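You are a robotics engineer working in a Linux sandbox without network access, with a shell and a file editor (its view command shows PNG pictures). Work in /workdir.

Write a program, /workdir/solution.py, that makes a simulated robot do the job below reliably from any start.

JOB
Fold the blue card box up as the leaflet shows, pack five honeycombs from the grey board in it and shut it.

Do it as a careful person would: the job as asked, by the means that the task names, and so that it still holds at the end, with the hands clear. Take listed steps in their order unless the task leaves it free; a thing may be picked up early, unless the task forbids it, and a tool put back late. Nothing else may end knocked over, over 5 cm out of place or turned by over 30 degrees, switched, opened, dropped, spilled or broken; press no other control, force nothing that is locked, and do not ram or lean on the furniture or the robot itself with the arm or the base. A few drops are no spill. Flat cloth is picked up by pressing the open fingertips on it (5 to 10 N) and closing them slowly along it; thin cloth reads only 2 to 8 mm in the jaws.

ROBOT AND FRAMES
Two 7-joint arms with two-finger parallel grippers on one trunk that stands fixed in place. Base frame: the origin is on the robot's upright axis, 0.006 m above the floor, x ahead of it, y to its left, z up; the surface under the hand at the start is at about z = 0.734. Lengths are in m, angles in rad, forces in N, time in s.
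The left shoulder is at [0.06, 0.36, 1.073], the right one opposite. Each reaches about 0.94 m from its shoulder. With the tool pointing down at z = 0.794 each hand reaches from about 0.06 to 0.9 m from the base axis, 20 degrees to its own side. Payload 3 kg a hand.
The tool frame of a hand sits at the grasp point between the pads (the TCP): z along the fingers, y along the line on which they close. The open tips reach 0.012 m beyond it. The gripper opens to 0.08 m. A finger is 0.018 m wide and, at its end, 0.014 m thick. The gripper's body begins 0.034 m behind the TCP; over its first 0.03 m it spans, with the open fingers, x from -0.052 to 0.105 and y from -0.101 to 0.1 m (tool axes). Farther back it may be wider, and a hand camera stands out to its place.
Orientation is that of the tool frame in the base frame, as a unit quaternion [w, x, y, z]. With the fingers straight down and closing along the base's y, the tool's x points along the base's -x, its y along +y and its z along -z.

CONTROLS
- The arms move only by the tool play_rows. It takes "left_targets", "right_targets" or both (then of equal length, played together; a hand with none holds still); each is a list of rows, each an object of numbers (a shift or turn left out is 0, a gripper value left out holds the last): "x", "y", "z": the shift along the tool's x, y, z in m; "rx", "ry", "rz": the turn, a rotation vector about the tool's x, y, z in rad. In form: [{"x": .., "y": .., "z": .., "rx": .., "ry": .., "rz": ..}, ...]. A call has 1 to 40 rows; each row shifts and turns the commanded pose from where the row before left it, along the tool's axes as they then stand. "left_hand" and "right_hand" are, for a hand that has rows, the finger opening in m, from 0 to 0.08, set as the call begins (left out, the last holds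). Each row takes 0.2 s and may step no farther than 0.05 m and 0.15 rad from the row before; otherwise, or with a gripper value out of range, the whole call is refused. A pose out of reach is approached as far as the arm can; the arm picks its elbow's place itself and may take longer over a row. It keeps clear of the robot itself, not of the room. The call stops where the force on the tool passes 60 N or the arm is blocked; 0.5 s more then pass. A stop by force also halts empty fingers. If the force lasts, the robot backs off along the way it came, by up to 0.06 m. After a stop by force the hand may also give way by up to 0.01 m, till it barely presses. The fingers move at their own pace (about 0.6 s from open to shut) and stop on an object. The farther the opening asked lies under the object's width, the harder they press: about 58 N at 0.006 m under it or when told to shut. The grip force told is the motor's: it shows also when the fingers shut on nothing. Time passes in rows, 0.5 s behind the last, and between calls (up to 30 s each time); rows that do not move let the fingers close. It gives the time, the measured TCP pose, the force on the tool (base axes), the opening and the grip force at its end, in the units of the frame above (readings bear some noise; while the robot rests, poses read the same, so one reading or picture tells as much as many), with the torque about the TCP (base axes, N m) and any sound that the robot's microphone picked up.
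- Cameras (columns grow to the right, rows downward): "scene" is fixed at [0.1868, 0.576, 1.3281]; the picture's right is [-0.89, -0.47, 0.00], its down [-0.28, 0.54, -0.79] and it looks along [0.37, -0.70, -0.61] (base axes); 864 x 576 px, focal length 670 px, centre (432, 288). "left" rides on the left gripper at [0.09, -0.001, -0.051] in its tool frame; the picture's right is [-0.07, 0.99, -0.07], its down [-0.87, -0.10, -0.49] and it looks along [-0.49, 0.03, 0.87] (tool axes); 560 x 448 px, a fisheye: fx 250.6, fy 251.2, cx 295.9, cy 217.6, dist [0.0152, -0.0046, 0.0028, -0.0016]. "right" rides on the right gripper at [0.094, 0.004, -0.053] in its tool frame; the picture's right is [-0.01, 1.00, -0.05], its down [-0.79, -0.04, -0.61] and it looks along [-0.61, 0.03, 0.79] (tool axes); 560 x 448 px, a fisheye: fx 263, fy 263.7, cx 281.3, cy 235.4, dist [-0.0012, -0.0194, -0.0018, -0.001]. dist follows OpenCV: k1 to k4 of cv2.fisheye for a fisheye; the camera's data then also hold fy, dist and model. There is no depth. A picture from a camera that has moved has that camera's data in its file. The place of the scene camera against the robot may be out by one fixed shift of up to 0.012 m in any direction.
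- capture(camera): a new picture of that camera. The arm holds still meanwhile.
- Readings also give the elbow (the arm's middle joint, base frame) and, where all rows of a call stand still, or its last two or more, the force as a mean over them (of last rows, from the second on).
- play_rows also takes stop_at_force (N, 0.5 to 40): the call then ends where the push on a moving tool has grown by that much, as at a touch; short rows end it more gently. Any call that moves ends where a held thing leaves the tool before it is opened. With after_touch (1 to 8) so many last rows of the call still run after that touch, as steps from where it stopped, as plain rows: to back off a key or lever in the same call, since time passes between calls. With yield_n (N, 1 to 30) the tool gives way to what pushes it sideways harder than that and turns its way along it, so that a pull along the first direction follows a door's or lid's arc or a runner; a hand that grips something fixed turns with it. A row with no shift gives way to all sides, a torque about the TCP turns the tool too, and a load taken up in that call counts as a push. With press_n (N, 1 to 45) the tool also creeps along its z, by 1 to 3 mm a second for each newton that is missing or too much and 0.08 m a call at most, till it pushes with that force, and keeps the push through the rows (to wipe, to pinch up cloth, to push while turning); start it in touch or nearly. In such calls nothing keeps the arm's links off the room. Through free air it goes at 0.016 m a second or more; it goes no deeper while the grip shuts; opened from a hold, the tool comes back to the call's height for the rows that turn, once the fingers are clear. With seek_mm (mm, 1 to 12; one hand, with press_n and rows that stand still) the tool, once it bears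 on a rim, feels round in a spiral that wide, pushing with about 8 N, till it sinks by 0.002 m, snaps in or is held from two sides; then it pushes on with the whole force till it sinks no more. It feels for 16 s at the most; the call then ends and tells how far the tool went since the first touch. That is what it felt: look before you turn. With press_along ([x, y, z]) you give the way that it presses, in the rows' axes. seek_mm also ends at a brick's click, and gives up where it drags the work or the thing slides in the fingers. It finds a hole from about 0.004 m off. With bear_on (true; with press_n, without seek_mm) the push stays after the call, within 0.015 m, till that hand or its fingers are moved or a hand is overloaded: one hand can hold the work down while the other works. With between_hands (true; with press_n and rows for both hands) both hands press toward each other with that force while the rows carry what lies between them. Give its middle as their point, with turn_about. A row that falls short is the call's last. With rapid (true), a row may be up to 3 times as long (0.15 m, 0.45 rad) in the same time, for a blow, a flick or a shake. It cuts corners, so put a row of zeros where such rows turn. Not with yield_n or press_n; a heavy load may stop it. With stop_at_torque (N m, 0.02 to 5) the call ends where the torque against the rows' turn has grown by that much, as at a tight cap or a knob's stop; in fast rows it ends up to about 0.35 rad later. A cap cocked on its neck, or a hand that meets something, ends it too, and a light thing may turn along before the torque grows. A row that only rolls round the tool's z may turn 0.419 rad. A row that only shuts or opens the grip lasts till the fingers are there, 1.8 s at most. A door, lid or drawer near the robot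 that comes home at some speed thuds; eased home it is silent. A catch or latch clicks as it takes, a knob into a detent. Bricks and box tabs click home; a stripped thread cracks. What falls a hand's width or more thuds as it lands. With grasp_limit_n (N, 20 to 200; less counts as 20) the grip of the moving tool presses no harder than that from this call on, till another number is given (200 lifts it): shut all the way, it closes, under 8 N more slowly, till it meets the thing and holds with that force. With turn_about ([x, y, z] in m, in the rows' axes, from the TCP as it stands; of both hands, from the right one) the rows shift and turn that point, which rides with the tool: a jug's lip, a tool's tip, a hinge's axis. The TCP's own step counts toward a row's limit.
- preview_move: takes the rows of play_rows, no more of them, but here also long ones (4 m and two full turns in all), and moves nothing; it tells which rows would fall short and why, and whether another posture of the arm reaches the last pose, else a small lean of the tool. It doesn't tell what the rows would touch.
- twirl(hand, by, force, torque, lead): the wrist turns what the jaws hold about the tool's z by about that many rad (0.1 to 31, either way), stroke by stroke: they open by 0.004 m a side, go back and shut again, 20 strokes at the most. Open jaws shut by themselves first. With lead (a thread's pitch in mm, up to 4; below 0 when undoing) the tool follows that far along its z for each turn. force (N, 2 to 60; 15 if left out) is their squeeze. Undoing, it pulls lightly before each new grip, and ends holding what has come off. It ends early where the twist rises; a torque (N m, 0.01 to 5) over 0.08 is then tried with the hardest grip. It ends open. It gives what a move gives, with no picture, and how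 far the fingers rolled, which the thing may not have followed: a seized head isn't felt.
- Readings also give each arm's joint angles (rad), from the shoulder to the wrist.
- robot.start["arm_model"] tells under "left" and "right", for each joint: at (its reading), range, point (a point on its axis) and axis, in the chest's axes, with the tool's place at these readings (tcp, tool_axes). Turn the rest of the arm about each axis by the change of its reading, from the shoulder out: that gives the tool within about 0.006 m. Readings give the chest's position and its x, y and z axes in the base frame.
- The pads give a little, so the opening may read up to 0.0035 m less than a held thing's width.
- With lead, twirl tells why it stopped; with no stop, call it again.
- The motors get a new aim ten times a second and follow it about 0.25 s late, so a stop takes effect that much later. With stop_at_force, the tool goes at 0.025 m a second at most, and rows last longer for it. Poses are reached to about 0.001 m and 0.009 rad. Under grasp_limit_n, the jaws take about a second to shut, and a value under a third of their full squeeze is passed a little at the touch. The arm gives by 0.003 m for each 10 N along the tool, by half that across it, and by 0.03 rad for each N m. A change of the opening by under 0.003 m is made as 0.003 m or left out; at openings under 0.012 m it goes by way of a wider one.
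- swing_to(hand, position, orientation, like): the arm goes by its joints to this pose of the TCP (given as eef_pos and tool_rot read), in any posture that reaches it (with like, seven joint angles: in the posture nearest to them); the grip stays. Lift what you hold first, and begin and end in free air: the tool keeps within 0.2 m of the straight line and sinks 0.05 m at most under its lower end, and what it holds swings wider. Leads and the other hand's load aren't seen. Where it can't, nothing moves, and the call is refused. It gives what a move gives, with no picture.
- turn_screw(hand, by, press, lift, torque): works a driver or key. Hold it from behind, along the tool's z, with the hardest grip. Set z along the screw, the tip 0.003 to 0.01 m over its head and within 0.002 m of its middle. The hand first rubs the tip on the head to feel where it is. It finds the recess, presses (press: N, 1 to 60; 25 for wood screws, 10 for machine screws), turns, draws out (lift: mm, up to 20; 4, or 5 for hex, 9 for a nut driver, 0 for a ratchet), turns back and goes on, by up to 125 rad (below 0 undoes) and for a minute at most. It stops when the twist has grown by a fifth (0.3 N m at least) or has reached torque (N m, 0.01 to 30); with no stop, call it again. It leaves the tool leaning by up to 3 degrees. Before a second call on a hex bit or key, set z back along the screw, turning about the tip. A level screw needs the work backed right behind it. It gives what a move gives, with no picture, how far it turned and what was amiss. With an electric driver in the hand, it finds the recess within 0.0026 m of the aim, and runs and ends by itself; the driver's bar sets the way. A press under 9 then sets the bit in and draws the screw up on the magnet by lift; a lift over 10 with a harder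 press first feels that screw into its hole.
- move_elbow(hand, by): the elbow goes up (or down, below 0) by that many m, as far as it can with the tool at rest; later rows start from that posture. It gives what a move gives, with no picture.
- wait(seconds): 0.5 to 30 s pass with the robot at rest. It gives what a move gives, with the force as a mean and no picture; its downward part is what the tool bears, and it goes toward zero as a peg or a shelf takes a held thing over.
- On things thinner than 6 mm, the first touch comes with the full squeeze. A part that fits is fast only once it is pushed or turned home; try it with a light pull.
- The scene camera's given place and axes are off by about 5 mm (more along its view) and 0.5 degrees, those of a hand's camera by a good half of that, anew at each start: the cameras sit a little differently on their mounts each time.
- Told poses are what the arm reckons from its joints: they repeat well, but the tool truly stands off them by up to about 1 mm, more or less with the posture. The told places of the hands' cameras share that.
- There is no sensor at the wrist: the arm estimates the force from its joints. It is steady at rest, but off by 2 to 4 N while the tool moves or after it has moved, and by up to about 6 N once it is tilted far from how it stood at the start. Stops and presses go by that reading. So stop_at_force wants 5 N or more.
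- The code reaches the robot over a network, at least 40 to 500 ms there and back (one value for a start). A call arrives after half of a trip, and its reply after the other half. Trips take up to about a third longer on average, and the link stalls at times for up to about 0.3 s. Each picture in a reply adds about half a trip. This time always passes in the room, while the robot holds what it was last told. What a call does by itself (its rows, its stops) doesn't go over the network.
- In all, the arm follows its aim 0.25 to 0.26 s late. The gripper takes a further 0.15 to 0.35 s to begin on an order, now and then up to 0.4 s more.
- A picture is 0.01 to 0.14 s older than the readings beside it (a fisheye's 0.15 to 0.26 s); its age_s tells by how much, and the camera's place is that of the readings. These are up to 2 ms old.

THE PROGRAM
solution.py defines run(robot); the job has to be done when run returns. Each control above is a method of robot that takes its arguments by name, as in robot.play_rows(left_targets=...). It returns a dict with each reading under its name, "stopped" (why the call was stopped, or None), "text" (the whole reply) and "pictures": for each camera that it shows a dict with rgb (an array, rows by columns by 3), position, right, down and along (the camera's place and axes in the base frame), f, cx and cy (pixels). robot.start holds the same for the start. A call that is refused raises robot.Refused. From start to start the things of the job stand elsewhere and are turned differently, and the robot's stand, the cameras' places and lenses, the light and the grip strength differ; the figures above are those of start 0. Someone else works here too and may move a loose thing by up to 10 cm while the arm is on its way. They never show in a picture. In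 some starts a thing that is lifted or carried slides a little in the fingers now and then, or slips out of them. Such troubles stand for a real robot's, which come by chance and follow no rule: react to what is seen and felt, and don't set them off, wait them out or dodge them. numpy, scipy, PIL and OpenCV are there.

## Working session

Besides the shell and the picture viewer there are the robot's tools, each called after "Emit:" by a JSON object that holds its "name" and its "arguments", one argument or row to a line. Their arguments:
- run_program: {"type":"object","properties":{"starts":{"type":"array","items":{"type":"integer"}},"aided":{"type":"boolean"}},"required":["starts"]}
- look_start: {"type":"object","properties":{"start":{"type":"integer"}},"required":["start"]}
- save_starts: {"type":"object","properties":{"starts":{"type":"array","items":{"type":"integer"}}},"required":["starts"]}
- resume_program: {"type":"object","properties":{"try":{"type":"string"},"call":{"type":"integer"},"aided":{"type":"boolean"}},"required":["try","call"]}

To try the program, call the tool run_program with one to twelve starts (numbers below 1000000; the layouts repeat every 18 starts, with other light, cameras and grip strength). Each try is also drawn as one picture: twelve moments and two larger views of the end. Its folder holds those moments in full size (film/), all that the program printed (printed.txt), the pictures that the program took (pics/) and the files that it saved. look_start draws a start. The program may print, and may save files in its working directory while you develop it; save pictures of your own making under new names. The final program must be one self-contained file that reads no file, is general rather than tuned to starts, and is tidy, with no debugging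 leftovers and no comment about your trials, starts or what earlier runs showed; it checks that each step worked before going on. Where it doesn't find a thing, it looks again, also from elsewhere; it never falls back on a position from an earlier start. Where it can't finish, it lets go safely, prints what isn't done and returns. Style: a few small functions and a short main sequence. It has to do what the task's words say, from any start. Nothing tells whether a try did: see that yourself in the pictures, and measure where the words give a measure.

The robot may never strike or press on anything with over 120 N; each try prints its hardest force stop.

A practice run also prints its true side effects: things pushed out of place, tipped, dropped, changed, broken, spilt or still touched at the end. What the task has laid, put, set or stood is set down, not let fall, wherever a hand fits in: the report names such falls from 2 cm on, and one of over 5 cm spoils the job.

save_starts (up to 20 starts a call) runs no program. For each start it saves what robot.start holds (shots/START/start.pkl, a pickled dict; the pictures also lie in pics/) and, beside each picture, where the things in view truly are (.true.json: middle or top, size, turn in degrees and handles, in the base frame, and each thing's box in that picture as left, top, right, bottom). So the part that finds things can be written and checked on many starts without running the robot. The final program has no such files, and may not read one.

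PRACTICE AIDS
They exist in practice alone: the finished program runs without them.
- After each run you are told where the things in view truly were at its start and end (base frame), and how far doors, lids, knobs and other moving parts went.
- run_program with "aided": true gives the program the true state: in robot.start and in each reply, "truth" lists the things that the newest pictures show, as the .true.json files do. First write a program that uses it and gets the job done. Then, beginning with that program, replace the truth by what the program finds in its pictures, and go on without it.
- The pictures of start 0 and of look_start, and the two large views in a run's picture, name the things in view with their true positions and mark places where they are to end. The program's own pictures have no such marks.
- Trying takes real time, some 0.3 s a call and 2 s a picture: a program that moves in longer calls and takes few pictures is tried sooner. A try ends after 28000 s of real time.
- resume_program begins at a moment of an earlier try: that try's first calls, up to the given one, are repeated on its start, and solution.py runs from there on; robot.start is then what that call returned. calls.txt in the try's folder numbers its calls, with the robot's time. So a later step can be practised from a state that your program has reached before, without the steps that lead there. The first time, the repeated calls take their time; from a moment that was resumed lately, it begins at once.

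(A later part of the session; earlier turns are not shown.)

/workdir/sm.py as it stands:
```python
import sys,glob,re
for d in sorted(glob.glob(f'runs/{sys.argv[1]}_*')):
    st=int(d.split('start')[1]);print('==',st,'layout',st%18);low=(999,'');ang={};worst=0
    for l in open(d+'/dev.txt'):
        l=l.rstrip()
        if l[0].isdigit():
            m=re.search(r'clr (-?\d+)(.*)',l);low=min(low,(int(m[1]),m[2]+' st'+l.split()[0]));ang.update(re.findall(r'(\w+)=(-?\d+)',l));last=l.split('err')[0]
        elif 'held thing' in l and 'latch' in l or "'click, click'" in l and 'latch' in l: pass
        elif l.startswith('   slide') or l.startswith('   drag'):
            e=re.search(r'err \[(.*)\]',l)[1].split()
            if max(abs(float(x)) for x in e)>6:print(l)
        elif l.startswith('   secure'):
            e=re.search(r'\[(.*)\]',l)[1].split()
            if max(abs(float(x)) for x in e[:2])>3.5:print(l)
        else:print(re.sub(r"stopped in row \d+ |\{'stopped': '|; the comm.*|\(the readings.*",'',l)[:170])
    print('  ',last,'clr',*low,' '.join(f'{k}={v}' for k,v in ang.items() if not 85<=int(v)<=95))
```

Emit:
{"name": "run_program", "arguments": {
  "starts": [0,1,3,5,6,8,11,13,14,15],
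  "aided": true
}}

```text
start 0: the program ran to its end; ended at 844 s after 369 calls; force stops 1, the hardest at 60 N; side effects: cake box lid is still touched; picture: runs/062_start0/film.png
truly, at the start (base frame, m): blue card box middle [0.515, 0.005, 0.735], turned -15.0 degrees; honeycomb middle [0.504, -0.368, 0.761], turned 69.0 degrees; blue card box inside top [0.515, 0.007, 0.736], turned -15.0 degrees; honeycomb middle [0.582, -0.25, 0.761], turned -99.0 degrees; honeycomb middle [0.511, -0.232, 0.761], turned 166.0 degrees; honeycomb middle [0.585, -0.38, 0.761], turned -52.0 degrees; honeycomb middle [0.544, -0.289, 0.761], turned -133.0 degrees; blue card box left side middle [0.414, 0.033, 0.735], turned to 0.0 degrees (shut 90.0, open 0.0); blue card box back wall middle [0.541, 0.101, 0.735], turned to -0.0 degrees (shut 90.0, open 0.0); blue card box left back ear middle [0.441, 0.128, 0.735], turned to 0.0 degrees (shut 90.0, open 0.0); blue card box front wall middle [0.489, -0.091, 0.735], turned to -0.0 degrees (shut 90.0, open 0.0); blue card box left front ear middle [0.388, -0.066, 0.735], turned to -0.0 degrees (shut 90.0, open 0.0); blue card box right side middle [0.615, -0.022, 0.735], turned to 0.0 degrees (shut 90.0, open 0.0); blue card box right back ear middle [0.641, 0.073, 0.735], turned to 0.0 degrees (shut 90.0, open 0.0); blue card box wall top middle [0.482, -0.116, 0.735], turned to -0.0 degrees (shut 90.0, open 0.0); blue card box lid middle [0.566, 0.192, 0.735], turned to 0.0 degrees (shut 90.0, open 0.0)
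truly, at the end (base frame, m): blue card box middle [0.534, 0.074, 0.747], turned -10.0 degrees; blue card box lid middle [0.567, 0.263, 0.735], turned to 0.1 degrees (shut 90.0, open 0.0); blue card box back wall middle [0.551, 0.171, 0.735], turned to 9.1 degrees (shut 90.0, open 0.0); blue card box left lid wing middle [0.493, 0.279, 0.752], turned to 94.0 degrees (shut 90.0, open 0.0); blue card box left back ear middle [0.492, 0.159, 0.758], turned to 87.4 degrees (shut 90.0, open 0.0); blue card box right back ear middle [0.603, 0.139, 0.758], turned to 89.3 degrees (shut 90.0, open 0.0); blue card box right lid wing middle [0.66, 0.25, 0.735], turned to 0.2 degrees (shut 90.0, open 0.0); blue card box lid flap middle [0.582, 0.349, 0.744], turned to 31.6 degrees (shut 90.0, open 0.0); blue card box left side middle [0.454, 0.091, 0.77], turned to 89.0 degrees (shut 90.0, open 0.0); blue card box right side middle [0.615, 0.064, 0.77], turned to 89.7 degrees (shut 90.0, open 0.0); blue card box inner wall middle [0.523, 0.01, 0.781], turned to 92.7 degrees (shut 90.0, open 0.0); blue card box wall top middle [0.523, 0.009, 0.804], turned to 86.4 degrees (shut 90.0, open 0.0); blue card box left front ear middle [0.47, 0.015, 0.782], turned to 89.6 degrees (shut 90.0, open 0.0)
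truly, parts that move: blue card box left side turns from 90 (shut) to 0 (open) degrees: 0 at the start, 0 to 147.3 on the way, 89 at the end; blue card box back wall turns from 90 (shut) to 0 (open) degrees: -0 at the start, -0.1 to 79 on the way, 9.1 at the end; blue card box left back ear turns from 90 (shut) to 0 (open) degrees: 0 at the start, -31 to 149.3 on the way, 87.4 at the end; blue card box front wall turns from 90 (shut) to 0 (open) degrees: -0 at the start, -0 to 95.1 on the way, 89.4 at the end; blue card box left front ear turns from 90 (shut) to 0 (open) degrees: -0 at the start, -31 to 134.4 on the way, 89.6 at the end; blue card box right side turns from 90 (shut) to 0 (open) degrees: 0 at the start, 0 to 145.5 on the way, 89.7 at the end; blue card box right back ear turns from 90 (shut) to 0 (open) degrees: 0 at the start, -26.3 to 152.7 on the way, 89.3 at the end; blue card box wall top turns from 90 (shut) to 0 (open) degrees: -0 at the start, -0 to 101.7 on the way, 86.4 at the end

start 1: the program ran to its end; ended at 1146 s after 496 calls; force stops 0; side effects: none; picture: runs/062_start1/film.png
truly, at the start (base frame, m): blue card box middle [0.577, 0.007, 0.742], turned 19.0 degrees; honeycomb middle [0.626, -0.287, 0.766], turned -172.0 degrees; blue card box inside top [0.576, 0.009, 0.743], turned 19.0 degrees; honeycomb middle [0.6, -0.235, 0.766], turned -107.0 degrees; honeycomb middle [0.571, -0.332, 0.766], turned 107.0 degrees; honeycomb middle [0.72, -0.278, 0.766], turned -35.0 degrees; honeycomb middle [0.697, -0.35, 0.766], turned -64.0 degrees; blue card box left back ear middle [0.447, 0.067, 0.742], turned to 0.0 degrees (shut 90.0, open 0.0); blue card box left side middle [0.478, -0.027, 0.742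], turned to 0.0 degrees (shut 90.0, open 0.0); blue card box left lid wing middle [0.424, 0.162, 0.742], turned to 0.0 degrees (shut 90.0, open 0.0); blue card box back wall middle [0.545, 0.101, 0.742], turned to -0.0 degrees (shut 90.0, open 0.0); blue card box lid middle [0.514, 0.19, 0.742], turned to 0.0 degrees (shut 90.0, open 0.0); blue card box left front ear middle [0.512, -0.123, 0.742], turned to -0.0 degrees (shut 90.0, open 0.0); grey board middle [0.638, -0.303, 0.749], turned -111.0 degrees; blue card box lid flap middle [0.485, 0.274, 0.742], turned to 0.0 degrees (shut 90.0, open 0.0); blue card box front wall middle [0.609, -0.087, 0.742], turned to -0.0 degrees (shut 90.0, open 0.0)
truly, at the end (base frame, m): blue card box wall top middle [0.517, -0.001, 0.787], turned to 89.7 degrees (shut 90.0, open 0.0); blue card box front wall middle [0.516, -0.004, 0.765], turned to 89.3 degrees (shut 90.0, open 0.0); blue card box lid flap middle [0.518, 0.007, 0.769], turned to 86.8 degrees (shut 90.0, open 0.0); blue card box inner wall middle [0.517, 0.003, 0.765], turned to 89.4 degrees (shut 90.0, open 0.0); blue card box back wall middle [0.538, 0.148, 0.765], turned to 87.2 degrees (shut 90.0, open 0.0); blue card box lid middle [0.528, 0.079, 0.787], turned to 92.7 degrees (shut 90.0, open 0.0); blue card box right lid wing middle [0.604, 0.065, 0.77], turned to 91.1 degrees (shut 90.0, open 0.0); blue card box right side middle [0.608, 0.06, 0.765], turned to 89.5 degrees (shut 90.0, open 0.0); blue card box left side middle [0.446, 0.083, 0.765], turned to 89.2 degrees (shut 90.0, open 0.0); grey board middle [0.64, -0.302, 0.749], turned -111.0 degrees
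truly, parts that move: blue card box left back ear turns from 90 (shut) to 0 (open) degrees: 0 at the start, -21.4 to 148.4 on the way, 89.3 at the end; blue card box left side turns from 90 (shut) to 0 (open) degrees: 0 at the start, 0 to 143.7 on the way, 89.2 at the end; blue card box left lid wing turns from 90 (shut) to 0 (open) degrees: 0 at the start, 0 to 158 on the way, 93.6 at the end; blue card box back wall turns from 90 (shut) to 0 (open) degrees: -0 at the start, -0.1 to 90.5 on the way, 87.2 at the end; blue card box lid turns from 90 (shut) to 0 (open) degrees: 0 at the start, -2.8 to 92.8 on the way, 92.7 at the end; blue card box left front ear turns from 90 (shut) to 0 (open) degrees: -0 at the start, -21.4 to 130.4 on the way, 89.6 at the end; blue card box lid flap turns from 90 (shut) to 0 (open) degrees: 0 at the start, 0 to 159.5 on the way, 86.8 at the end; blue card box front wall turns from 90 (shut) to 0 (open) degrees: -0 at the start, -0 to 96.3 on the way, 89.3 at the end

start 3: the program ran to its end; ended at 801 s after 363 calls; force stops 0; side effects: cake box lid is still touched; picture: runs/062_start3/film.png
truly, at the start (base frame, m): blue card box middle [0.395, 0.293, 0.738], turned 9.0 degrees; honeycomb middle [0.647, -0.04, 0.765], turned -89.0 degrees; blue card box inside top [0.395, 0.294, 0.74], turned 9.0 degrees; honeycomb middle [0.628, 0.027, 0.765], turned -176.0 degrees; honeycomb middle [0.478, 0.017, 0.765], turned -140.0 degrees; honeycomb middle [0.5, -0.035, 0.765], turned -83.0 degrees; honeycomb middle [0.567, -0.013, 0.765], turned 64.0 degrees; blue card box right side middle [0.498, 0.31, 0.738], turned to 0.0 degrees (shut 90.0, open 0.0); blue card box right back ear middle [0.481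, 0.407, 0.738], turned to 0.0 degrees (shut 90.0, open 0.0); blue card box right front ear middle [0.514, 0.209, 0.738], turned to -0.0 degrees (shut 90.0, open 0.0); blue card box right lid wing middle [0.456, 0.501, 0.738], turned to 0.0 degrees (shut 90.0, open 0.0); blue card box back wall middle [0.379, 0.391, 0.738], turned to -0.0 degrees (shut 90.0, open 0.0); box leaflet middle [0.893, 0.417, 0.869], turned -86.0 degrees; blue card box front wall middle [0.411, 0.195, 0.738], turned to -0.0 degrees (shut 90.0, open 0.0); blue card box wall top middle [0.415, 0.169, 0.738], turned to -0.0 degrees (shut 90.0, open 0.0); blue card box inner wall middle [0.419, 0.144, 0.738], turned to 0.0 degrees (shut 90.0, open 0.0)
truly, at the end (base frame, m): blue card box middle [0.426, 0.196, 0.754], turned -25.0 degrees; honeycomb middle [0.647, -0.04, 0.765], turned -89.0 degrees; blue card box inside top [0.427, 0.198, 0.756], turned -25.0 degrees; honeycomb middle [0.628, 0.027, 0.765], turned -176.0 degrees; blue card box back wall middle [0.467, 0.285, 0.738], turned to 12.0 degrees (shut 90.0, open 0.0); blue card box lid middle [0.506, 0.37, 0.738], turned to 0.1 degrees (shut 90.0, open 0.0); blue card box left lid wing middle [0.439, 0.404, 0.755], turned to 94.9 degrees (shut 90.0, open 0.0); blue card box left back ear middle [0.407, 0.29, 0.761], turned to 88.1 degrees (shut 90.0, open 0.0); blue card box right back ear middle [0.509, 0.243, 0.761], turned to 87.8 degrees (shut 90.0, open 0.0); blue card box right lid wing middle [0.593, 0.333, 0.739], turned to 1.3 degrees (shut 90.0, open 0.0); blue card box lid flap middle [0.543, 0.449, 0.747], turned to 29.5 degrees (shut 90.0, open 0.0); blue card box left side middle [0.354, 0.235, 0.777], turned to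 89.4 degrees (shut 90.0, open 0.0); blue card box inner wall middle [0.399, 0.139, 0.792], turned to 90.1 degrees (shut 90.0, open 0.0); blue card box wall top middle [0.399, 0.14, 0.814], turned to 89.0 degrees (shut 90.0, open 0.0); grey board middle [0.562, 0.003, 0.747], turned 94.0 degrees; box leaflet middle [0.893, 0.417, 0.869], turned -86.0 degrees
truly, parts that move: blue card box right side turns from 90 (shut) to 0 (open) degrees: 0 at the start, 0 to 145.3 on the way, 89.8 at the end; blue card box right back ear turns from 90 (shut) to 0 (open) degrees: 0 at the start, -25.8 to 154.2 on the way, 87.8 at the end; blue card box right front ear turns from 90 (shut) to 0 (open) degrees: -0 at the start, -25.8 to 131.5 on the way, 89.6 at the end; blue card box right lid wing turns from 90 (shut) to 0 (open) degrees: 0 at the start, 0 to 1.3 on the way, 1.3 at the end; blue card box back wall turns from 90 (shut) to 0 (open) degrees: -0 at the start, -0.3 to 12 on the way, 12 at the end; blue card box front wall turns from 90 (shut) to 0 (open) degrees: -0 at the start, -0 to 95.7 on the way, 89.3 at the end; blue card box wall top turns from 90 (shut) to 0 (open) degrees: -0 at the start, -0.1 to 99.9 on the way, 89 at the end; blue card box inner wall turns from 90 (shut) to 0 (open) degrees: 0 at the start, 0 to 108.4 on the way, 90.1 at the end

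start 5: the program ran to its end; ended at 803 s after 346 calls; force stops 0; side effects: cake box lid is still touched; picture: runs/062_start5/film.png
truly, at the start (base frame, m): blue card box middle [0.485, 0.137, 0.736], turned -53.0 degrees; honeycomb middle [0.464, -0.134, 0.763], turned -85.0 degrees; blue card box inside top [0.486, 0.138, 0.737], turned -53.0 degrees; honeycomb middle [0.501, -0.078, 0.763], turned 9.0 degrees; honeycomb middle [0.491, -0.228, 0.763], turned 23.0 degrees; honeycomb middle [0.572, -0.122, 0.763], turned -167.0 degrees; honeycomb middle [0.422, -0.186, 0.763], turned -81.0 degrees; grey board middle [0.491, -0.142, 0.744], turned -36.0 degrees; blue card box right back ear middle [0.626, 0.115, 0.736], turned to 0.0 degrees (shut 90.0, open 0.0); blue card box right lid wing middle [0.698, 0.182, 0.736], turned to 0.0 degrees (shut 90.0, open 0.0); blue card box back wall middle [0.564, 0.198, 0.736], turned to -0.0 degrees (shut 90.0, open 0.0); blue card box lid middle [0.639, 0.255, 0.736], turned to 0.0 degrees (shut 90.0, open 0.0); blue card box right side middle [0.548, 0.055, 0.736], turned to 0.0 degrees (shut 90.0, open 0.0); blue card box lid flap middle [0.71, 0.309, 0.736], turned to 0.0 degrees (shut 90.0, open 0.0); box leaflet middle [0.943, 0.141, 0.867], turned -88.0 degrees; blue card box left lid wing middle [0.584, 0.331, 0.736], turned to 0.0 degrees (shut 90.0, open 0.0)
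truly, at the end (base frame, m): blue card box middle [0.534, 0.085, 0.751], turned -10.0 degrees; honeycomb middle [0.422, -0.186, 0.763], turned -81.0 degrees; blue card box back wall middle [0.552, 0.181, 0.736], turned to 11.3 degrees (shut 90.0, open 0.0); blue card box lid middle [0.569, 0.273, 0.736], turned to 0.1 degrees (shut 90.0, open 0.0); blue card box left back ear middle [0.493, 0.17, 0.758], turned to 88.3 degrees (shut 90.0, open 0.0); blue card box left lid wing middle [0.494, 0.29, 0.753], turned to 92.9 degrees (shut 90.0, open 0.0); blue card box right back ear middle [0.603, 0.15, 0.758], turned to 88.8 degrees (shut 90.0, open 0.0); blue card box right lid wing middle [0.662, 0.259, 0.736], turned to 1.4 degrees (shut 90.0, open 0.0); blue card box lid flap middle [0.585, 0.359, 0.745], turned to 30.0 degrees (shut 90.0, open 0.0); blue card box left side middle [0.455, 0.104, 0.773], turned to 89.9 degrees (shut 90.0, open 0.0); blue card box right side middle [0.615, 0.074, 0.773], turned to 89.9 degrees (shut 90.0, open 0.0); blue card box inner wall middle [0.522, 0.022, 0.787], turned to 90.1 degrees (shut 90.0, open 0.0); blue card box wall top middle [0.522, 0.022, 0.81], turned to 89.0 degrees (shut 90.0, open 0.0); blue card box left front ear middle [0.47, 0.028, 0.788], turned to 89.6 degrees (shut 90.0, open 0.0); grey board middle [0.491, -0.142, 0.744], turned -36.0 degrees; box leaflet middle [0.943, 0.141, 0.867], turned -88.0 degrees
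truly, parts that move: blue card box right back ear turns from 90 (shut) to 0 (open) degrees: 0 at the start, -25.5 to 152.2 on the way, 88.8 at the end; blue card box right lid wing turns from 90 (shut) to 0 (open) degrees: 0 at the start, 0 to 1.4 on the way, 1.4 at the end; blue card box back wall turns from 90 (shut) to 0 (open) degrees: -0 at the start, -0.1 to 11.3 on the way, 11.3 at the end; blue card box lid turns from 90 (shut) to 0 (open) degrees: 0 at the start, -1.1 to 8 on the way, 0.1 at the end; blue card box right side turns from 90 (shut) to 0 (open) degrees: 0 at the start, 0 to 145.2 on the way, 89.9 at the end; blue card box lid flap turns from 90 (shut) to 0 (open) degrees: 0 at the start, 0 to 66.5 on the way, 30 at the end; blue card box left lid wing turns from 90 (shut) to 0 (open) degrees: 0 at the start, 0 to 157 on the way, 92.9 at the end; blue card box left back ear turns from 90 (shut) to 0 (open) degrees: 0 at the start, -37.6 to 150.8 on the way, 88.3 at the end

start 6: the program ran to its end; ended at 861 s after 391 calls; force stops 1, the hardest at 60 N; side effects: cake box lid is still touched; picture: runs/062_start6/film.png
truly, at the start (base frame, m): blue card box middle [0.462, 0.156, 0.736], turned 47.0 degrees; honeycomb middle [0.429, -0.228, 0.763], turned 73.0 degrees; blue card box inside top [0.461, 0.157, 0.737], turned 47.0 degrees; honeycomb middle [0.456, -0.114, 0.763], turned -36.0 degrees; honeycomb middle [0.453, -0.171, 0.763], turned -73.0 degrees; honeycomb middle [0.507, -0.223, 0.763], turned 71.0 degrees; honeycomb middle [0.381, -0.114, 0.763], turned 97.0 degrees; blue card box right front ear middle [0.608, 0.162, 0.736], turned to -0.0 degrees (shut 90.0, open 0.0); grey board middle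 [0.444, -0.165, 0.744], turned 9.0 degrees; blue card box right side middle [0.534, 0.232, 0.736], turned to 0.0 degrees (shut 90.0, open 0.0); blue card box wall top middle [0.553, 0.07, 0.736], turned to -0.0 degrees (shut 90.0, open 0.0); blue card box front wall middle [0.534, 0.088, 0.736], turned to -0.0 degrees (shut 90.0, open 0.0); blue card box inner wall middle [0.572, 0.052, 0.736], turned to 0.0 degrees (shut 90.0, open 0.0); box leaflet middle [0.901, 0.066, 0.867], turned -81.0 degrees; blue card box right back ear middle [0.462, 0.299, 0.736], turned to 0.0 degrees (shut 90.0, open 0.0); blue card box left front ear middle [0.465, 0.01, 0.736], turned to -0.0 degrees (shut 90.0, open 0.0)
truly, at the end (base frame, m): blue card box middle [0.54, 0.105, 0.752], turned -10.0 degrees; honeycomb middle [0.429, -0.228, 0.763], turned 73.0 degrees; honeycomb middle [0.456, -0.114, 0.763], turned -36.0 degrees; honeycomb middle [0.453, -0.171, 0.763], turned -73.0 degrees; honeycomb middle [0.381, -0.114, 0.763], turned 97.0 degrees; blue card box back wall middle [0.557, 0.201, 0.736], turned to 12.6 degrees (shut 90.0, open 0.0); blue card box lid middle [0.574, 0.293, 0.736], turned to 0.1 degrees (shut 90.0, open 0.0); blue card box left back ear middle [0.498, 0.19, 0.759], turned to 89.0 degrees (shut 90.0, open 0.0); blue card box left lid wing middle [0.499, 0.309, 0.753], turned to 94.3 degrees (shut 90.0, open 0.0); blue card box right back ear middle [0.609, 0.171, 0.758], turned to 89.3 degrees (shut 90.0, open 0.0); blue card box right lid wing middle [0.667, 0.28, 0.736], turned to 0.2 degrees (shut 90.0, open 0.0); blue card box lid flap middle [0.589, 0.379, 0.745], turned to 30.0 degrees (shut 90.0, open 0.0); blue card box left side middle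 [0.461, 0.124, 0.774], turned to 89.1 degrees (shut 90.0, open 0.0); blue card box inner wall middle [0.529, 0.043, 0.79], turned to 90.7 degrees (shut 90.0, open 0.0); blue card box wall top middle [0.53, 0.044, 0.813], turned to 88.4 degrees (shut 90.0, open 0.0); blue card box left front ear middle [0.476, 0.049, 0.791], turned to 89.6 degrees (shut 90.0, open 0.0)
truly, parts that move: blue card box right front ear turns from 90 (shut) to 0 (open) degrees: -0 at the start, -26.6 to 133 on the way, 89.6 at the end; blue card box right side turns from 90 (shut) to 0 (open) degrees: 0 at the start, 0 to 145.6 on the way, 89.9 at the end; blue card box wall top turns from 90 (shut) to 0 (open) degrees: -0 at the start, -0 to 100.8 on the way, 88.4 at the end; blue card box front wall turns from 90 (shut) to 0 (open) degrees: -0 at the start, -0 to 93.9 on the way, 89.4 at the end; blue card box inner wall turns from 90 (shut) to 0 (open) degrees: 0 at the start, 0 to 108.5 on the way, 90.7 at the end; blue card box right back ear turns from 90 (shut) to 0 (open) degrees: 0 at the start, -26.6 to 152.7 on the way, 89.3 at the end; blue card box left front ear turns from 90 (shut) to 0 (open) degrees: -0 at the start, -26.6 to 132.8 on the way, 89.6 at the end; blue card box right lid wing turns from 90 (shut) to 0 (open) degrees: 0 at the start, 0 to 0.2 on the way, 0.2 at the end

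start 8: the program ran to its end; ended at 1188 s after 498 calls; force stops 1, the hardest at 60 N; side effects: none; picture: runs/062_start8/film.png
truly, at the start (base frame, m): blue card box middle [0.67, 0.211, 0.746], turned -18.0 degrees; honeycomb middle [0.703, -0.108, 0.771], turned 71.0 degrees; blue card box inside top [0.671, 0.212, 0.747], turned -18.0 degrees; honeycomb middle [0.628, -0.212, 0.771], turned 5.0 degrees; honeycomb middle [0.622, -0.143, 0.771], turned -43.0 degrees; honeycomb middle [0.65, -0.095, 0.771], turned 71.0 degrees; honeycomb middle [0.562, -0.17, 0.771], turned -12.0 degrees; blue card box left side middle [0.571, 0.242, 0.746], turned to 0.0 degrees (shut 90.0, open 0.0); blue card box front wall middle [0.64, 0.116, 0.746], turned to -0.0 degrees (shut 90.0, open 0.0); blue card box left front ear middle [0.54, 0.145, 0.746], turned to -0.0 degrees (shut 90.0, open 0.0); blue card box wall top middle [0.632, 0.091, 0.746], turned to -0.0 degrees (shut 90.0, open 0.0); blue card box inner wall middle [0.624, 0.067, 0.746], turned to 0.0 degrees (shut 90.0, open 0.0); blue card box left back ear middle [0.601, 0.336, 0.746], turned to 0.0 degrees (shut 90.0, open 0.0); blue card box back wall middle [0.7, 0.305, 0.746], turned to -0.0 degrees (shut 90.0, open 0.0); blue card box right side middle [0.769, 0.179, 0.746], turned to 0.0 degrees (shut 90.0, open 0.0); blue card box right front ear middle [0.738, 0.082, 0.746], turned to -0.0 degrees (shut 90.0, open 0.0)
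truly, at the end (base frame, m): blue card box middle [0.569, 0.082, 0.746], turned -12.0 degrees; blue card box inside top [0.569, 0.084, 0.747], turned -12.0 degrees; blue card box wall top middle [0.554, 0.01, 0.791], turned to 91.6 degrees (shut 90.0, open 0.0); blue card box front wall middle [0.553, 0.007, 0.769], turned to 89.4 degrees (shut 90.0, open 0.0); blue card box lid flap middle [0.556, 0.018, 0.774], turned to 87.1 degrees (shut 90.0, open 0.0); blue card box inner wall middle [0.555, 0.014, 0.769], turned to 87.5 degrees (shut 90.0, open 0.0); grey board middle [0.643, -0.155, 0.754], turned -36.0 degrees; blue card box back wall middle [0.584, 0.158, 0.769], turned to 87.2 degrees (shut 90.0, open 0.0); blue card box lid middle [0.57, 0.089, 0.792], turned to 92.3 degrees (shut 90.0, open 0.0); blue card box right side middle [0.649, 0.066, 0.769], turned to 89.6 degrees (shut 90.0, open 0.0); blue card box left lid wing middle [0.495, 0.101, 0.775], turned to 94.2 degrees (shut 90.0, open 0.0); blue card box left side middle [0.489, 0.098, 0.769], turned to 89.9 degrees (shut 90.0, open 0.0)
truly, parts that move: blue card box left side turns from 90 (shut) to 0 (open) degrees: 0 at the start, 0 to 150.2 on the way, 89.9 at the end; blue card box front wall turns from 90 (shut) to 0 (open) degrees: -0 at the start, -0 to 96.1 on the way, 89.4 at the end; blue card box left front ear turns from 90 (shut) to 0 (open) degrees: -0 at the start, -43.2 to 133.1 on the way, 89.6 at the end; blue card box wall top turns from 90 (shut) to 0 (open) degrees: -0 at the start, -0 to 100.2 on the way, 91.6 at the end; blue card box inner wall turns from 90 (shut) to 0 (open) degrees: 0 at the start, 0 to 108.2 on the way, 87.5 at the end; blue card box left back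 ear turns from 90 (shut) to 0 (open) degrees: 0 at the start, -43.1 to 149.7 on the way, 89.4 at the end; blue card box back wall turns from 90 (shut) to 0 (open) degrees: -0 at the start, -0.2 to 90.5 on the way, 87.2 at the end; blue card box right side turns from 90 (shut) to 0 (open) degrees: 0 at the start, 0 to 145.9 on the way, 89.6 at the end

start 11: the program ran to its end; ended at 644 s after 274 calls; force stops 0; side effects: none; picture: runs/062_start11/film.png
truly, at the start (base frame, m): blue card box middle [0.438, 0.039, 0.744], turned -85.0 degrees; honeycomb middle [0.52, -0.158, 0.771], turned -161.0 degrees; blue card box inside top [0.44, 0.039, 0.746], turned -85.0 degrees; honeycomb middle [0.473, -0.211, 0.771], turned -80.0 degrees; honeycomb middle [0.615, -0.244, 0.771], turned -127.0 degrees; honeycomb middle [0.526, -0.228, 0.771], turned -164.0 degrees; honeycomb middle [0.57, -0.295, 0.771], turned 159.0 degrees; blue card box left back ear middle [0.528, 0.15, 0.744], turned to 0.0 degrees (shut 90.0, open 0.0); blue card box back wall middle [0.537, 0.047, 0.744], turned to -0.0 degrees (shut 90.0, open 0.0); blue card box left lid wing middle [0.626, 0.148, 0.744], turned to 0.0 degrees (shut 90.0, open 0.0); blue card box lid middle [0.631, 0.054, 0.744], turned to 0.0 degrees (shut 90.0, open 0.0); blue card box left side middle [0.43, 0.142, 0.744], turned to 0.0 degrees (shut 90.0, open 0.0); blue card box right back ear middle [0.545, -0.057, 0.744], turned to 0.0 degrees (shut 90.0, open 0.0); blue card box right lid wing middle [0.641, -0.039, 0.744], turned to 0.0 degrees (shut 90.0, open 0.0); blue card box lid flap middle [0.72, 0.061, 0.744], turned to 0.0 degrees (shut 90.0, open 0.0); blue card box right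 side middle [0.447, -0.065, 0.744], turned to 0.0 degrees (shut 90.0, open 0.0)
truly, at the end (base frame, m): blue card box middle [0.554, 0.148, 0.744], turned -39.0 degrees; honeycomb middle [0.52, -0.158, 0.771], turned -161.0 degrees; blue card box inside top [0.555, 0.15, 0.746], turned -39.0 degrees; honeycomb middle [0.473, -0.211, 0.771], turned -80.0 degrees; honeycomb middle [0.615, -0.244, 0.771], turned -127.0 degrees; honeycomb middle [0.526, -0.228, 0.771], turned -164.0 degrees; honeycomb middle [0.57, -0.295, 0.771], turned 159.0 degrees; blue card box inner wall middle [0.492, 0.07, 0.809], turned to -0.8 degrees (shut 90.0, open 0.0); blue card box right front ear middle [0.55, 0.053, 0.77], turned to 81.9 degrees (shut 90.0, open 0.0); blue card box wall top middle [0.489, 0.067, 0.783], turned to 46.8 degrees (shut 90.0, open 0.0); blue card box left lid wing middle [0.603, 0.36, 0.744], turned to 0.0 degrees (shut 90.0, open 0.0); blue card box left back ear middle [0.555, 0.242, 0.769], turned to 89.7 degrees (shut 90.0, open 0.0); blue card box front wall middle [0.498, 0.078, 0.762], turned to 52.0 degrees (shut 90.0, open 0.0); blue card box right side middle [0.62, 0.096, 0.767], turned to 83.0 degrees (shut 90.0, open 0.0); blue card box left front ear middle [0.463, 0.123, 0.769], turned to 83.1 degrees (shut 90.0, open 0.0); blue card box lid middle [0.675, 0.299, 0.744], turned to -0.0 degrees (shut 90.0, open 0.0)
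truly, parts that move: blue card box left back ear turns from 90 (shut) to 0 (open) degrees: 0 at the start, -36.8 to 152.8 on the way, 89.7 at the end; blue card box back wall turns from 90 (shut) to 0 (open) degrees: -0 at the start, -0 to 0.1 on the way, 0 at the end; blue card box left lid wing turns from 90 (shut) to 0 (open) degrees: 0 at the start, 0 to 0 on the way, 0 at the end; blue card box lid turns from 90 (shut) to 0 (open) degrees: 0 at the start, 0 to 0 on the way, -0 at the end; blue card box left side turns from 90 (shut) to 0 (open) degrees: 0 at the start, 0 to 148.6 on the way, 84.6 at the end; blue card box right back ear turns from 90 (shut) to 0 (open) degrees: 0 at the start, -27.9 to 151.5 on the way, 88.8 at the end; blue card box right lid wing turns from 90 (shut) to 0 (open) degrees: 0 at the start, 0 to 0 on the way, 0 at the end; blue card box lid flap turns from 90 (shut) to 0 (open) degrees: 0 at the start, 0 to 0 on the way, 0 at the end

start 13: the program ran to its end; ended at 814 s after 360 calls; force stops 0; side effects: cake box lid is still touched; picture: runs/062_start13/film.png
truly, at the start (base frame, m): blue card box middle [0.506, -0.126, 0.743], turned -140.0 degrees; honeycomb middle [0.42, -0.413, 0.769], turned 78.0 degrees; blue card box inside top [0.507, -0.127, 0.745], turned -140.0 degrees; honeycomb middle [0.413, -0.332, 0.769], turned -133.0 degrees; honeycomb middle [0.372, -0.286, 0.769], turned 105.0 degrees; honeycomb middle [0.504, -0.358, 0.769], turned 15.0 degrees; honeycomb middle [0.331, -0.322, 0.769], turned -27.0 degrees; grey board middle [0.403, -0.346, 0.751], turned -127.0 degrees; blue card box left side middle [0.586, -0.059, 0.743], turned to 0.0 degrees (shut 90.0, open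 0.0); blue card box left back ear middle [0.649, -0.135, 0.743], turned to 0.0 degrees (shut 90.0, open 0.0); blue card box left front ear middle [0.521, 0.019, 0.743], turned to -0.0 degrees (shut 90.0, open 0.0); blue card box back wall middle [0.569, -0.202, 0.743], turned to -0.0 degrees (shut 90.0, open 0.0); blue card box front wall middle [0.443, -0.049, 0.743], turned to -0.0 degrees (shut 90.0, open 0.0); blue card box right lid wing middle [0.558, -0.337, 0.743], turned to 0.0 degrees (shut 90.0, open 0.0); blue card box wall top middle [0.426, -0.029, 0.743], turned to -0.0 degrees (shut 90.0, open 0.0); blue card box left lid wing middle [0.703, -0.217, 0.743], turned to 0.0 degrees (shut 90.0, open 0.0)
truly, at the end (base frame, m): blue card box middle [0.531, 0.074, 0.758], turned -11.0 degrees; honeycomb middle [0.504, -0.358, 0.769], turned 15.0 degrees; honeycomb middle [0.331, -0.322, 0.769], turned -27.0 degrees; blue card box lid middle [0.568, 0.262, 0.743], turned to 0.1 degrees (shut 90.0, open 0.0); blue card box back wall middle [0.55, 0.17, 0.743], turned to 11.1 degrees (shut 90.0, open 0.0); blue card box left lid wing middle [0.494, 0.28, 0.761], turned to 92.9 degrees (shut 90.0, open 0.0); blue card box left back ear middle [0.491, 0.161, 0.766], turned to 87.9 degrees (shut 90.0, open 0.0); blue card box right back ear middle [0.601, 0.138, 0.766], turned to 89.0 degrees (shut 90.0, open 0.0); blue card box right lid wing middle [0.661, 0.247, 0.744], turned to 0.2 degrees (shut 90.0, open 0.0); blue card box lid flap middle [0.585, 0.347, 0.753], turned to 31.1 degrees (shut 90.0, open 0.0); blue card box left side middle [0.452, 0.094, 0.781], turned to 89.1 degrees (shut 90.0, open 0.0); blue card box right side middle [0.612, 0.062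, 0.781], turned to 89.5 degrees (shut 90.0, open 0.0); blue card box inner wall middle [0.519, 0.011, 0.794], turned to 90.9 degrees (shut 90.0, open 0.0); blue card box wall top middle [0.519, 0.012, 0.817], turned to 88.2 degrees (shut 90.0, open 0.0)
truly, parts that move: blue card box left side turns from 90 (shut) to 0 (open) degrees: 0 at the start, 0 to 144.1 on the way, 89.1 at the end; blue card box left back ear turns from 90 (shut) to 0 (open) degrees: 0 at the start, -22.5 to 150.5 on the way, 87.9 at the end; blue card box left front ear turns from 90 (shut) to 0 (open) degrees: -0 at the start, -22.5 to 133 on the way, 89.6 at the end; blue card box back wall turns from 90 (shut) to 0 (open) degrees: -0 at the start, -0.1 to 11.1 on the way, 11.1 at the end; blue card box front wall turns from 90 (shut) to 0 (open) degrees: -0 at the start, -0 to 94.9 on the way, 89.3 at the end; blue card box right lid wing turns from 90 (shut) to 0 (open) degrees: 0 at the start, 0 to 0.2 on the way, 0.2 at the end; blue card box wall top turns from 90 (shut) to 0 (open) degrees: -0 at the start, -0 to 100.3 on the way, 88.2 at the end; blue card box left lid wing turns from 90 (shut) to 0 (open) degrees: 0 at the start, 0 to 157 on the way, 92.9 at the end

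start 14: the program ran to its end; ended at 1127 s after 469 calls; force stops 0; side effects: none; picture: runs/062_start14/film.png
truly, at the start (base frame, m): blue card box middle [0.471, 0.016, 0.75], turned -91.0 degrees; honeycomb middle [0.435, -0.172, 0.776], turned -106.0 degrees; blue card box inside top [0.473, 0.016, 0.752], turned -91.0 degrees; honeycomb middle [0.533, -0.149, 0.776], turned 77.0 degrees; honeycomb middle [0.549, -0.21, 0.776], turned 136.0 degrees; honeycomb middle [0.437, -0.229, 0.776], turned -126.0 degrees; honeycomb middle [0.488, -0.216, 0.776], turned 106.0 degrees; grey board middle [0.496, -0.201, 0.758], turned 101.0 degrees; blue card box front wall middle [0.372, 0.018, 0.75], turned to -0.0 degrees (shut 90.0, open 0.0); blue card box wall top middle [0.346, 0.018, 0.75], turned to -0.0 degrees (shut 90.0, open 0.0); blue card box left front ear middle [0.371, 0.122, 0.75], turned to -0.0 degrees (shut 90.0, open 0.0); blue card box inner wall middle [0.32, 0.018, 0.75], turned to 0.0 degrees (shut 90.0, open 0.0); blue card box left side middle [0.473, 0.12, 0.75], turned to 0.0 degrees (shut 90.0, open 0.0); blue card box right side middle [0.469, -0.088, 0.75], turned to 0.0 degrees (shut 90.0, open 0.0); blue card box right front ear middle [0.368, -0.086, 0.75], turned to -0.0 degrees (shut 90.0, open 0.0); blue card box back wall middle [0.57, 0.014, 0.75], turned to -0.0 degrees (shut 90.0, open 0.0)
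truly, at the end (base frame, m): blue card box wall top middle [0.451, -0.082, 0.795], turned to 91.6 degrees (shut 90.0, open 0.0); grey board middle [0.496, -0.201, 0.758], turned 101.0 degrees; blue card box front wall middle [0.449, -0.086, 0.773], turned to 89.4 degrees (shut 90.0, open 0.0); blue card box lid flap middle [0.453, -0.075, 0.777], turned to 86.7 degrees (shut 90.0, open 0.0); blue card box inner wall middle [0.452, -0.079, 0.773], turned to 87.5 degrees (shut 90.0, open 0.0); blue card box back wall middle [0.502, 0.06, 0.773], turned to 87.2 degrees (shut 90.0, open 0.0); blue card box lid middle [0.478, -0.007, 0.795], turned to 92.8 degrees (shut 90.0, open 0.0); blue card box right side middle [0.552, -0.041, 0.773], turned to 89.8 degrees (shut 90.0, open 0.0); blue card box left lid wing middle [0.406, 0.016, 0.778], turned to 94.4 degrees (shut 90.0, open 0.0); blue card box left side middle [0.399, 0.014, 0.773], turned to 90.2 degrees (shut 90.0, open 0.0); box leaflet middle [0.895, 0.25, 0.881], turned -86.0 degrees
truly, parts that move: blue card box front wall turns from 90 (shut) to 0 (open) degrees: -0 at the start, -0 to 96.1 on the way, 89.4 at the end; blue card box wall top turns from 90 (shut) to 0 (open) degrees: -0 at the start, -0 to 100.2 on the way, 91.6 at the end; blue card box left front ear turns from 90 (shut) to 0 (open) degrees: -0 at the start, -38 to 134.1 on the way, 89.6 at the end; blue card box inner wall turns from 90 (shut) to 0 (open) degrees: 0 at the start, 0 to 109.6 on the way, 87.5 at the end; blue card box left side turns from 90 (shut) to 0 (open) degrees: 0 at the start, 0 to 148.9 on the way, 90.2 at the end; blue card box right side turns from 90 (shut) to 0 (open) degrees: 0 at the start, 0 to 145.8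 on the way, 89.8 at the end; blue card box right front ear turns from 90 (shut) to 0 (open) degrees: -0 at the start, -27.1 to 133.4 on the way, 89.6 at the end; blue card box back wall turns from 90 (shut) to 0 (open) degrees: -0 at the start, -0.1 to 90.6 on the way, 87.2 at the end

start 15: the program ran to its end; ended at 953 s after 423 calls; force stops 0; side effects: cake box lid is still touched; picture: runs/062_start15/film.png
truly, at the start (base frame, m): blue card box middle [0.441, 0.294, 0.742], turned -21.0 degrees; honeycomb middle [0.539, -0.089, 0.768], turned 153.0 degrees; blue card box inside top [0.441, 0.295, 0.743], turned -21.0 degrees; honeycomb middle [0.475, -0.083, 0.768], turned 99.0 degrees; honeycomb middle [0.459, 0.022, 0.768], turned 76.0 degrees; honeycomb middle [0.495, -0.143, 0.768], turned -42.0 degrees; honeycomb middle [0.379, -0.042, 0.768], turned 148.0 degrees; blue card box back wall middle [0.476, 0.386, 0.742], turned to -0.0 degrees (shut 90.0, open 0.0); blue card box right side middle [0.538, 0.256, 0.742], turned to 0.0 degrees (shut 90.0, open 0.0); blue card box left side middle [0.343, 0.331, 0.742], turned to 0.0 degrees (shut 90.0, open 0.0); blue card box front wall middle [0.405, 0.201, 0.742], turned to -0.0 degrees (shut 90.0, open 0.0); blue card box wall top middle [0.395, 0.177, 0.742], turned to -0.0 degrees (shut 90.0, open 0.0); blue card box right back ear middle [0.573, 0.348, 0.742], turned to 0.0 degrees (shut 90.0, open 0.0); blue card box left back ear middle [0.379, 0.423, 0.742], turned to 0.0 degrees (shut 90.0, open 0.0); blue card box right front ear middle [0.501, 0.161, 0.742], turned to -0.0 degrees (shut 90.0, open 0.0); blue card box left front ear middle [0.307, 0.236,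 0.742], turned to -0.0 degrees (shut 90.0, open 0.0)
truly, at the end (base frame, m): blue card box middle [0.565, 0.115, 0.755], turned -5.0 degrees; honeycomb middle [0.475, -0.083, 0.768], turned 99.0 degrees; honeycomb middle [0.459, 0.022, 0.768], turned 76.0 degrees; honeycomb middle [0.379, -0.042, 0.768], turned 148.0 degrees; blue card box lid middle [0.58, 0.306, 0.742], turned to 0.1 degrees (shut 90.0, open 0.0); blue card box back wall middle [0.572, 0.213, 0.742], turned to 9.7 degrees (shut 90.0, open 0.0); blue card box left lid wing middle [0.504, 0.315, 0.759], turned to 93.7 degrees (shut 90.0, open 0.0); blue card box left back ear middle [0.514, 0.196, 0.765], turned to 87.5 degrees (shut 90.0, open 0.0); blue card box right back ear middle [0.627, 0.186, 0.765], turned to 90.4 degrees (shut 90.0, open 0.0); blue card box right lid wing middle [0.674, 0.302, 0.742], turned to 0.2 degrees (shut 90.0, open 0.0); blue card box lid flap middle [0.586, 0.393, 0.751], turned to 30.6 degrees (shut 90.0, open 0.0); blue card box left side middle [0.483, 0.125, 0.777], turned to 88.9 degrees (shut 90.0, open 0.0); blue card box inner wall middle [0.559, 0.05, 0.79], turned to 93.4 degrees (shut 90.0, open 0.0); box leaflet middle [0.896, 0.339, 0.873], turned -83.0 degrees; grey board middle [0.468, -0.07, 0.75], turned -140.0 degrees
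truly, parts that move: blue card box back wall turns from 90 (shut) to 0 (open) degrees: -0 at the start, -0.4 to 80.6 on the way, 9.7 at the end; blue card box right side turns from 90 (shut) to 0 (open) degrees: 0 at the start, 0 to 146.4 on the way, 89.4 at the end; blue card box left side turns from 90 (shut) to 0 (open) degrees: 0 at the start, 0 to 148.6 on the way, 88.9 at the end; blue card box front wall turns from 90 (shut) to 0 (open) degrees: -0 at the start, -0 to 97.1 on the way, 89.4 at the end; blue card box wall top turns from 90 (shut) to 0 (open) degrees: -0 at the start, -0 to 103.7 on the way, 85.7 at the end; blue card box right back ear turns from 90 (shut) to 0 (open) degrees: 0 at the start, -27.9 to 154 on the way, 90.4 at the end; blue card box left back ear turns from 90 (shut) to 0 (open) degrees: 0 at the start, -36.7 to 149.6 on the way, 87.5 at the end; blue card box right front ear turns from 90 (shut) to 0 (open) degrees: -0 at the start, -27.9 to 132.2 on the way, 89.6 at the end
```

```bash
cd /workdir; python sm.py 062 | cut -c1-150 | awk '!(/X fold/ && seen[$NF $4 $5 $6 s]++>0) {if(/^==/)s=$2; print}' | head -150
```

```text
== 0 layout 0
   gauge True 91 [73]
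  ! 187 latch:723 (left hand): the force on the tool passed its limit at 60 N 
  X fold 197 (left hand): the force on the tool passed i ['fold_front:711', 'latch:723']
   gauge False 330 [24]
   gauge False 342 [21]
   gauge False 354 [21]
   gauge False 366 [0]
FAILED Stuck('no success in 4 tries') ['<lambda>:1018', 'persist:947']
   11 right wing call 366 t 841  clr 10  edge bump 261 st9 FLAP=32 BW=9
== 1 layout 1
  ! 403 move_comb:817 (right hand): the held thing left the tool
  X pack 404 no honeycomb is between the fingers ['pack:841', 'move_comb:820']
   15 shut call 496 t 1145  clr 3  edge bump 325 st13 
== 11 layout 11
   gauge False 192 [57]
  X fold 192 (right hand): the force on the tool change ['fold_front:710']
   gauge True 218 [72]
  ! 232 fold_front:710 (right hand): the held thing left the tool
   gauge False 245 [63]
   gauge True 271 [72]
FAILED Stuck('no success in 4 tries') ['<lambda>:1018', 'persist:947']
   7 front call 271 t 638  clr 25  edge edge 114 st5 RS=83 RFE=82 LFE=83 FW=52 WT=47
== 13 layout 13
   gauge True 244 [47]
   gauge False 315 [0]
   gauge False 329 [0]
   gauge False 343 [0]
   gauge False 357 [0]
FAILED Stuck('no success in 4 tries') ['<lambda>:1018', 'persist:947']
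   11 right wing call 357 t 811  clr 10  edge bump 294 st11 FLAP=31 BW=11
== 14 layout 14
   secure 266 [-2.1  4.3 11.3] -0.7
   secure 289 [-1.5  5.6 13.3] -0.2
   secure 303 [-1.5  5.6 13.3] 0.8
   15 shut call 469 t 1126  clr -1  edge bump 315 st13 
== 15 layout 15
   gauge False 192 [57]
  X fold 192 (right hand): the force on the tool change ['fold_front:710']
   gauge False 244 [60]
  X fold 244 the right hand found nothing under it ['fold_front:711', 'latch:728', 'touch:374']
   gauge False 378 [0]
   gauge False 392 [0]
   gauge False 406 [0]
   gauge False 420 [0]
FAILED Stuck('no success in 4 tries') ['<lambda>:1018', 'persist:947']
   11 right wing call 420 t 950  clr 10  wrist l6 114 st5 FLAP=31 BW=10
== 3 layout 3
   secure 282 [-2.3  4.6 13.5] -0.2
   secure 306 [-5.8  1.4 15.5] -0.4
   gauge False 318 [0]
   secure 320 [-5.8  1.4 15.5] -0.4
   gauge False 332 [0]
   secure 334 [-5.8  1.4 15.5] -0.4
   gauge False 346 [0]
   secure 348 [-5.4  0.5 15.5] -0.4
   gauge False 360 [0]
FAILED Stuck('no success in 4 tries') ['<lambda>:1018', 'persist:947']
   11 right wing call 360 t 799  clr -5  edge bump 297 st11 FLAP=30 BW=12
== 5 layout 5
   slide 20 to [540. 170. 735. -40.] err [-9.6  3.7 -0.1] -1.0
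   gauge True 91 [73]
   secure 266 [-0.9  4.2 11.9] -0.6
   secure 289 [-2.2  6.  14.9] 0.9
   gauge False 301 [0]
   secure 303 [-2.2  6.  14.9] 0.9
   gauge False 315 [0]
   secure 317 [-2.2  6.  14.9] 0.9
   gauge False 329 [0]
   secure 331 [-2.2  6.  14.9] 0.9
   gauge False 343 [0]
FAILED Stuck('no success in 4 tries') ['<lambda>:1018', 'persist:947']
   11 right wing call 343 t 800  clr 9  edge bump 280 st11 FLAP=30 BW=11
== 6 layout 6
   secure 280 [-2.   3.7 13. ] -0.2
  ! 283 touch:372 (left hand): the force on the tool passed its limit at 60 N 
   gauge False 293 [9]
  X fold 293 (left hand): the force on the tool passed i ['fold_wing:732', 'crease:631', 'feel_edge:609', 'touch:372']
   secure 301 [-1.6  3.9 14. ] 1.0
   secure 334 [-0.9  6.1 16. ] 1.7
   gauge False 346 [0]
   secure 348 [-1.7  4.9 16. ] 1.7
   gauge False 360 [0]
   secure 362 [-1.7  4.9 16. ] 1.7
   gauge False 374 [0]
   secure 376 [-1.7  4.9 16. ] 1.7
   gauge False 388 [0]
FAILED Stuck('no success in 4 tries') ['<lambda>:1018', 'persist:947']
   11 right wing call 388 t 859  clr 10  edge bump 246 st9 FLAP=30 BW=13
== 8 layout 8
   secure 292 [-1.4  4.  14.4] -0.2
   secure 306 [-0.4  4.2 14.4] -0.2
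  ! 336 fold_back:760 (right hand): the force on the tool passed its limit at 60 N 
  X fold 345 (right hand): the force on the tool passed  ['fold_back:760']
   15 shut call 498 t 1187  clr 1  edge bump 318 st13 
```

```bash
cd /workdir && python pv.py 062 13 275 330 | cut -c1-170; python pv.py 062 1 288 312 | cut -c1-170
```

```text
276 632 hold:402  r [ -0.9 152.6  62.1] F[0 1 1] w26 BW=9 LBE=88 RBE=89 FLAP=31 LS=89 RS=90 IW=91
277 636 touch:372 S r [ -0.3 152.8   7.2] F[1 1 2] w26  e [-0.6  0.  10.9] 0.2
278 638 press:390  r [ -0.5 152.6   6.4] F[ 4  9 38] w25 
281 641 feel_edge:607  l [-137.8  237.2   43. ] F[ 1  2 -1] w0 WT=88
282 644 feel_edge:608  l [-137.7  236.9    6. ] F[ 0  2 -1] w0 
283 645 touch:372 S l [-137.6  237.3    0.1] F[-1  3  1] w0 
284 647 feel_edge:612  l [-126.6  236.     0.1] F[-12   3   3] w0 
285 654 crease:635  l [-62.6 234.9  10.1] F[-1 -1  2] w0 LW=156 e [-2.4 -1.3 11.9] -0.8
286 661 wait:378  
287 664 crease:637  l [-119.6  235.8   73.9] F[ 0  2 -3] w0 LW=93
288 665 rise:427  l [-120.1  235.1  120.1] F[ 1  1 -1] w0 
290 667 withdraw:437  l [-38.8 216.5 189.9] F[ 1  3 -4] w0 
293 670 relax:396  r [  1.  151.    6.4] F[ 1 -2 14] w26 
294 671 rise:427  r [ -1.5 150.7 110.6] F[-1  1  1] w26 BW=11 e [-3.8 -4.6 -1.1] -0.8
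295 674 withdraw:437  r [  26.3 -166.7  183.4] F[0 2 1] w26 FW=89
299 679 hold:402  r [-18.7 153.3  54.7] F[-1  1  1] w26  e [-0.8 -1.1 -1.1] 1.1
300 683 touch:372 S r [-17.8 151.8   7.5] F[-1  0  2] w26  e [-1.  -0.1 13.9] 1.1
301 685 press:390  r [-18.2 151.8   6. ] F[ 2  4 39] w25 
304 689 feel_edge:607  l [137.7 236.3  44.7] F[ 1  2 -1] w0 
305 691 feel_edge:608  l [138.1 236.6   8.2] F[ 1  2 -1] w0 
306 693 touch:372 S l [137.8 237.   -0.2] F[1 3 1] w0 
307 694 feel_edge:612  l [123.9 236.   -0.2] F[ 1  2 -1] w0 
308 702 crease:635  l [ 65.2 236.    8.2] F[ 0  3 -1] w0 
309 709 wait:378  
310 712 crease:637  l [121.9 235.2  74. ] F[ 1  2 -1] w0 
311 713 rise:427  l [121.1 236.1 119.2] F[ 0  3 -2] w0 
313 715 withdraw:437  l [-46.5 214.9 189.2] F[2 1 1] w0 
318 721 feel_edge:607  l [137.7 235.5  45. ] F[ 0  2 -2] w0 
319 724 feel_edge:608  l [137.3 235.4   8.1] F[ 1  2 -2] w0 
320 725 touch:372 S l [137.3 236.   -0.3] F[-1  2  1] w0 
321 727 feel_edge:612  l [124.2 235.7  -0.2] F[ 2  0 -1] w0 
322 734 crease:635  l [ 65.6 235.6   8.4] F[1 2 0] w0 
323 742 wait:378  
324 745 crease:637  l [121.9 235.3  73.3] F[ 0  2 -2] w0 
325 746 rise:427  l [122.  236.6 119.9] F[-1  3  0] w0 
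327 747 withdraw:437  l [-45.3 214.7 190.5] F[ 0  2 -2] w0 
289 674 relax:396  r [  2.1 151.7   6.9] F[ 2 -1 15] w25 BW=7 LW=94 LBE=87 RBE=88 FLAP=32 LS=89 RS=90 e [-2.  -1.9  9.3] -1.3
290 675 rise:427  r [ -0.1 150.5 113. ] F[ 2 -1  3] w26 BW=9 e [-2.8 -3.  -0.7] -1.3
291 677 withdraw:437  r [  27.2 -166.9  184.3] F[3 1 1] w26 WT=90 FW=89 IW=89 LFE=90
295 683 hold:402  r [-17.6 152.8  56.7] F[2 1 3] w26  e [-3.1  1.  -0.7] -0.5
296 688 touch:372 S r [-16.8 152.2   7.8] F[2 2 4] w26  e [-2.3  2.1 11.3] -0.5
297 689 press:390  r [-17.4 152.2   6.6] F[ 7  7 39] w25 
300 695 feel_edge:607  l [138.3 236.8  43.9] F[3 3 0] w0 
301 697 feel_edge:608  l [138.1 236.9   6.9] F[ 2  4 -2] w0 
302 699 touch:372 S l [138.3 235.9  -0.5] F[2 3 0] w0 
303 701 feel_edge:612  l [125.3 236.   -0.1] F[10  3 -2] w0 
304 708 crease:635  l [ 61.7 235.8  10.9] F[1 3 4] w0 RW=153
305 715 wait:378  
306 718 crease:637  l [118.1 235.6  73.1] F[2 3 0] w0 RW=91
307 720 rise:427  l [118.1 236.1 119.9] F[3 2 0] w0 
309 723 withdraw:437  l [-39.5 216.8 190. ] F[ 3  3 -1] w0 
```

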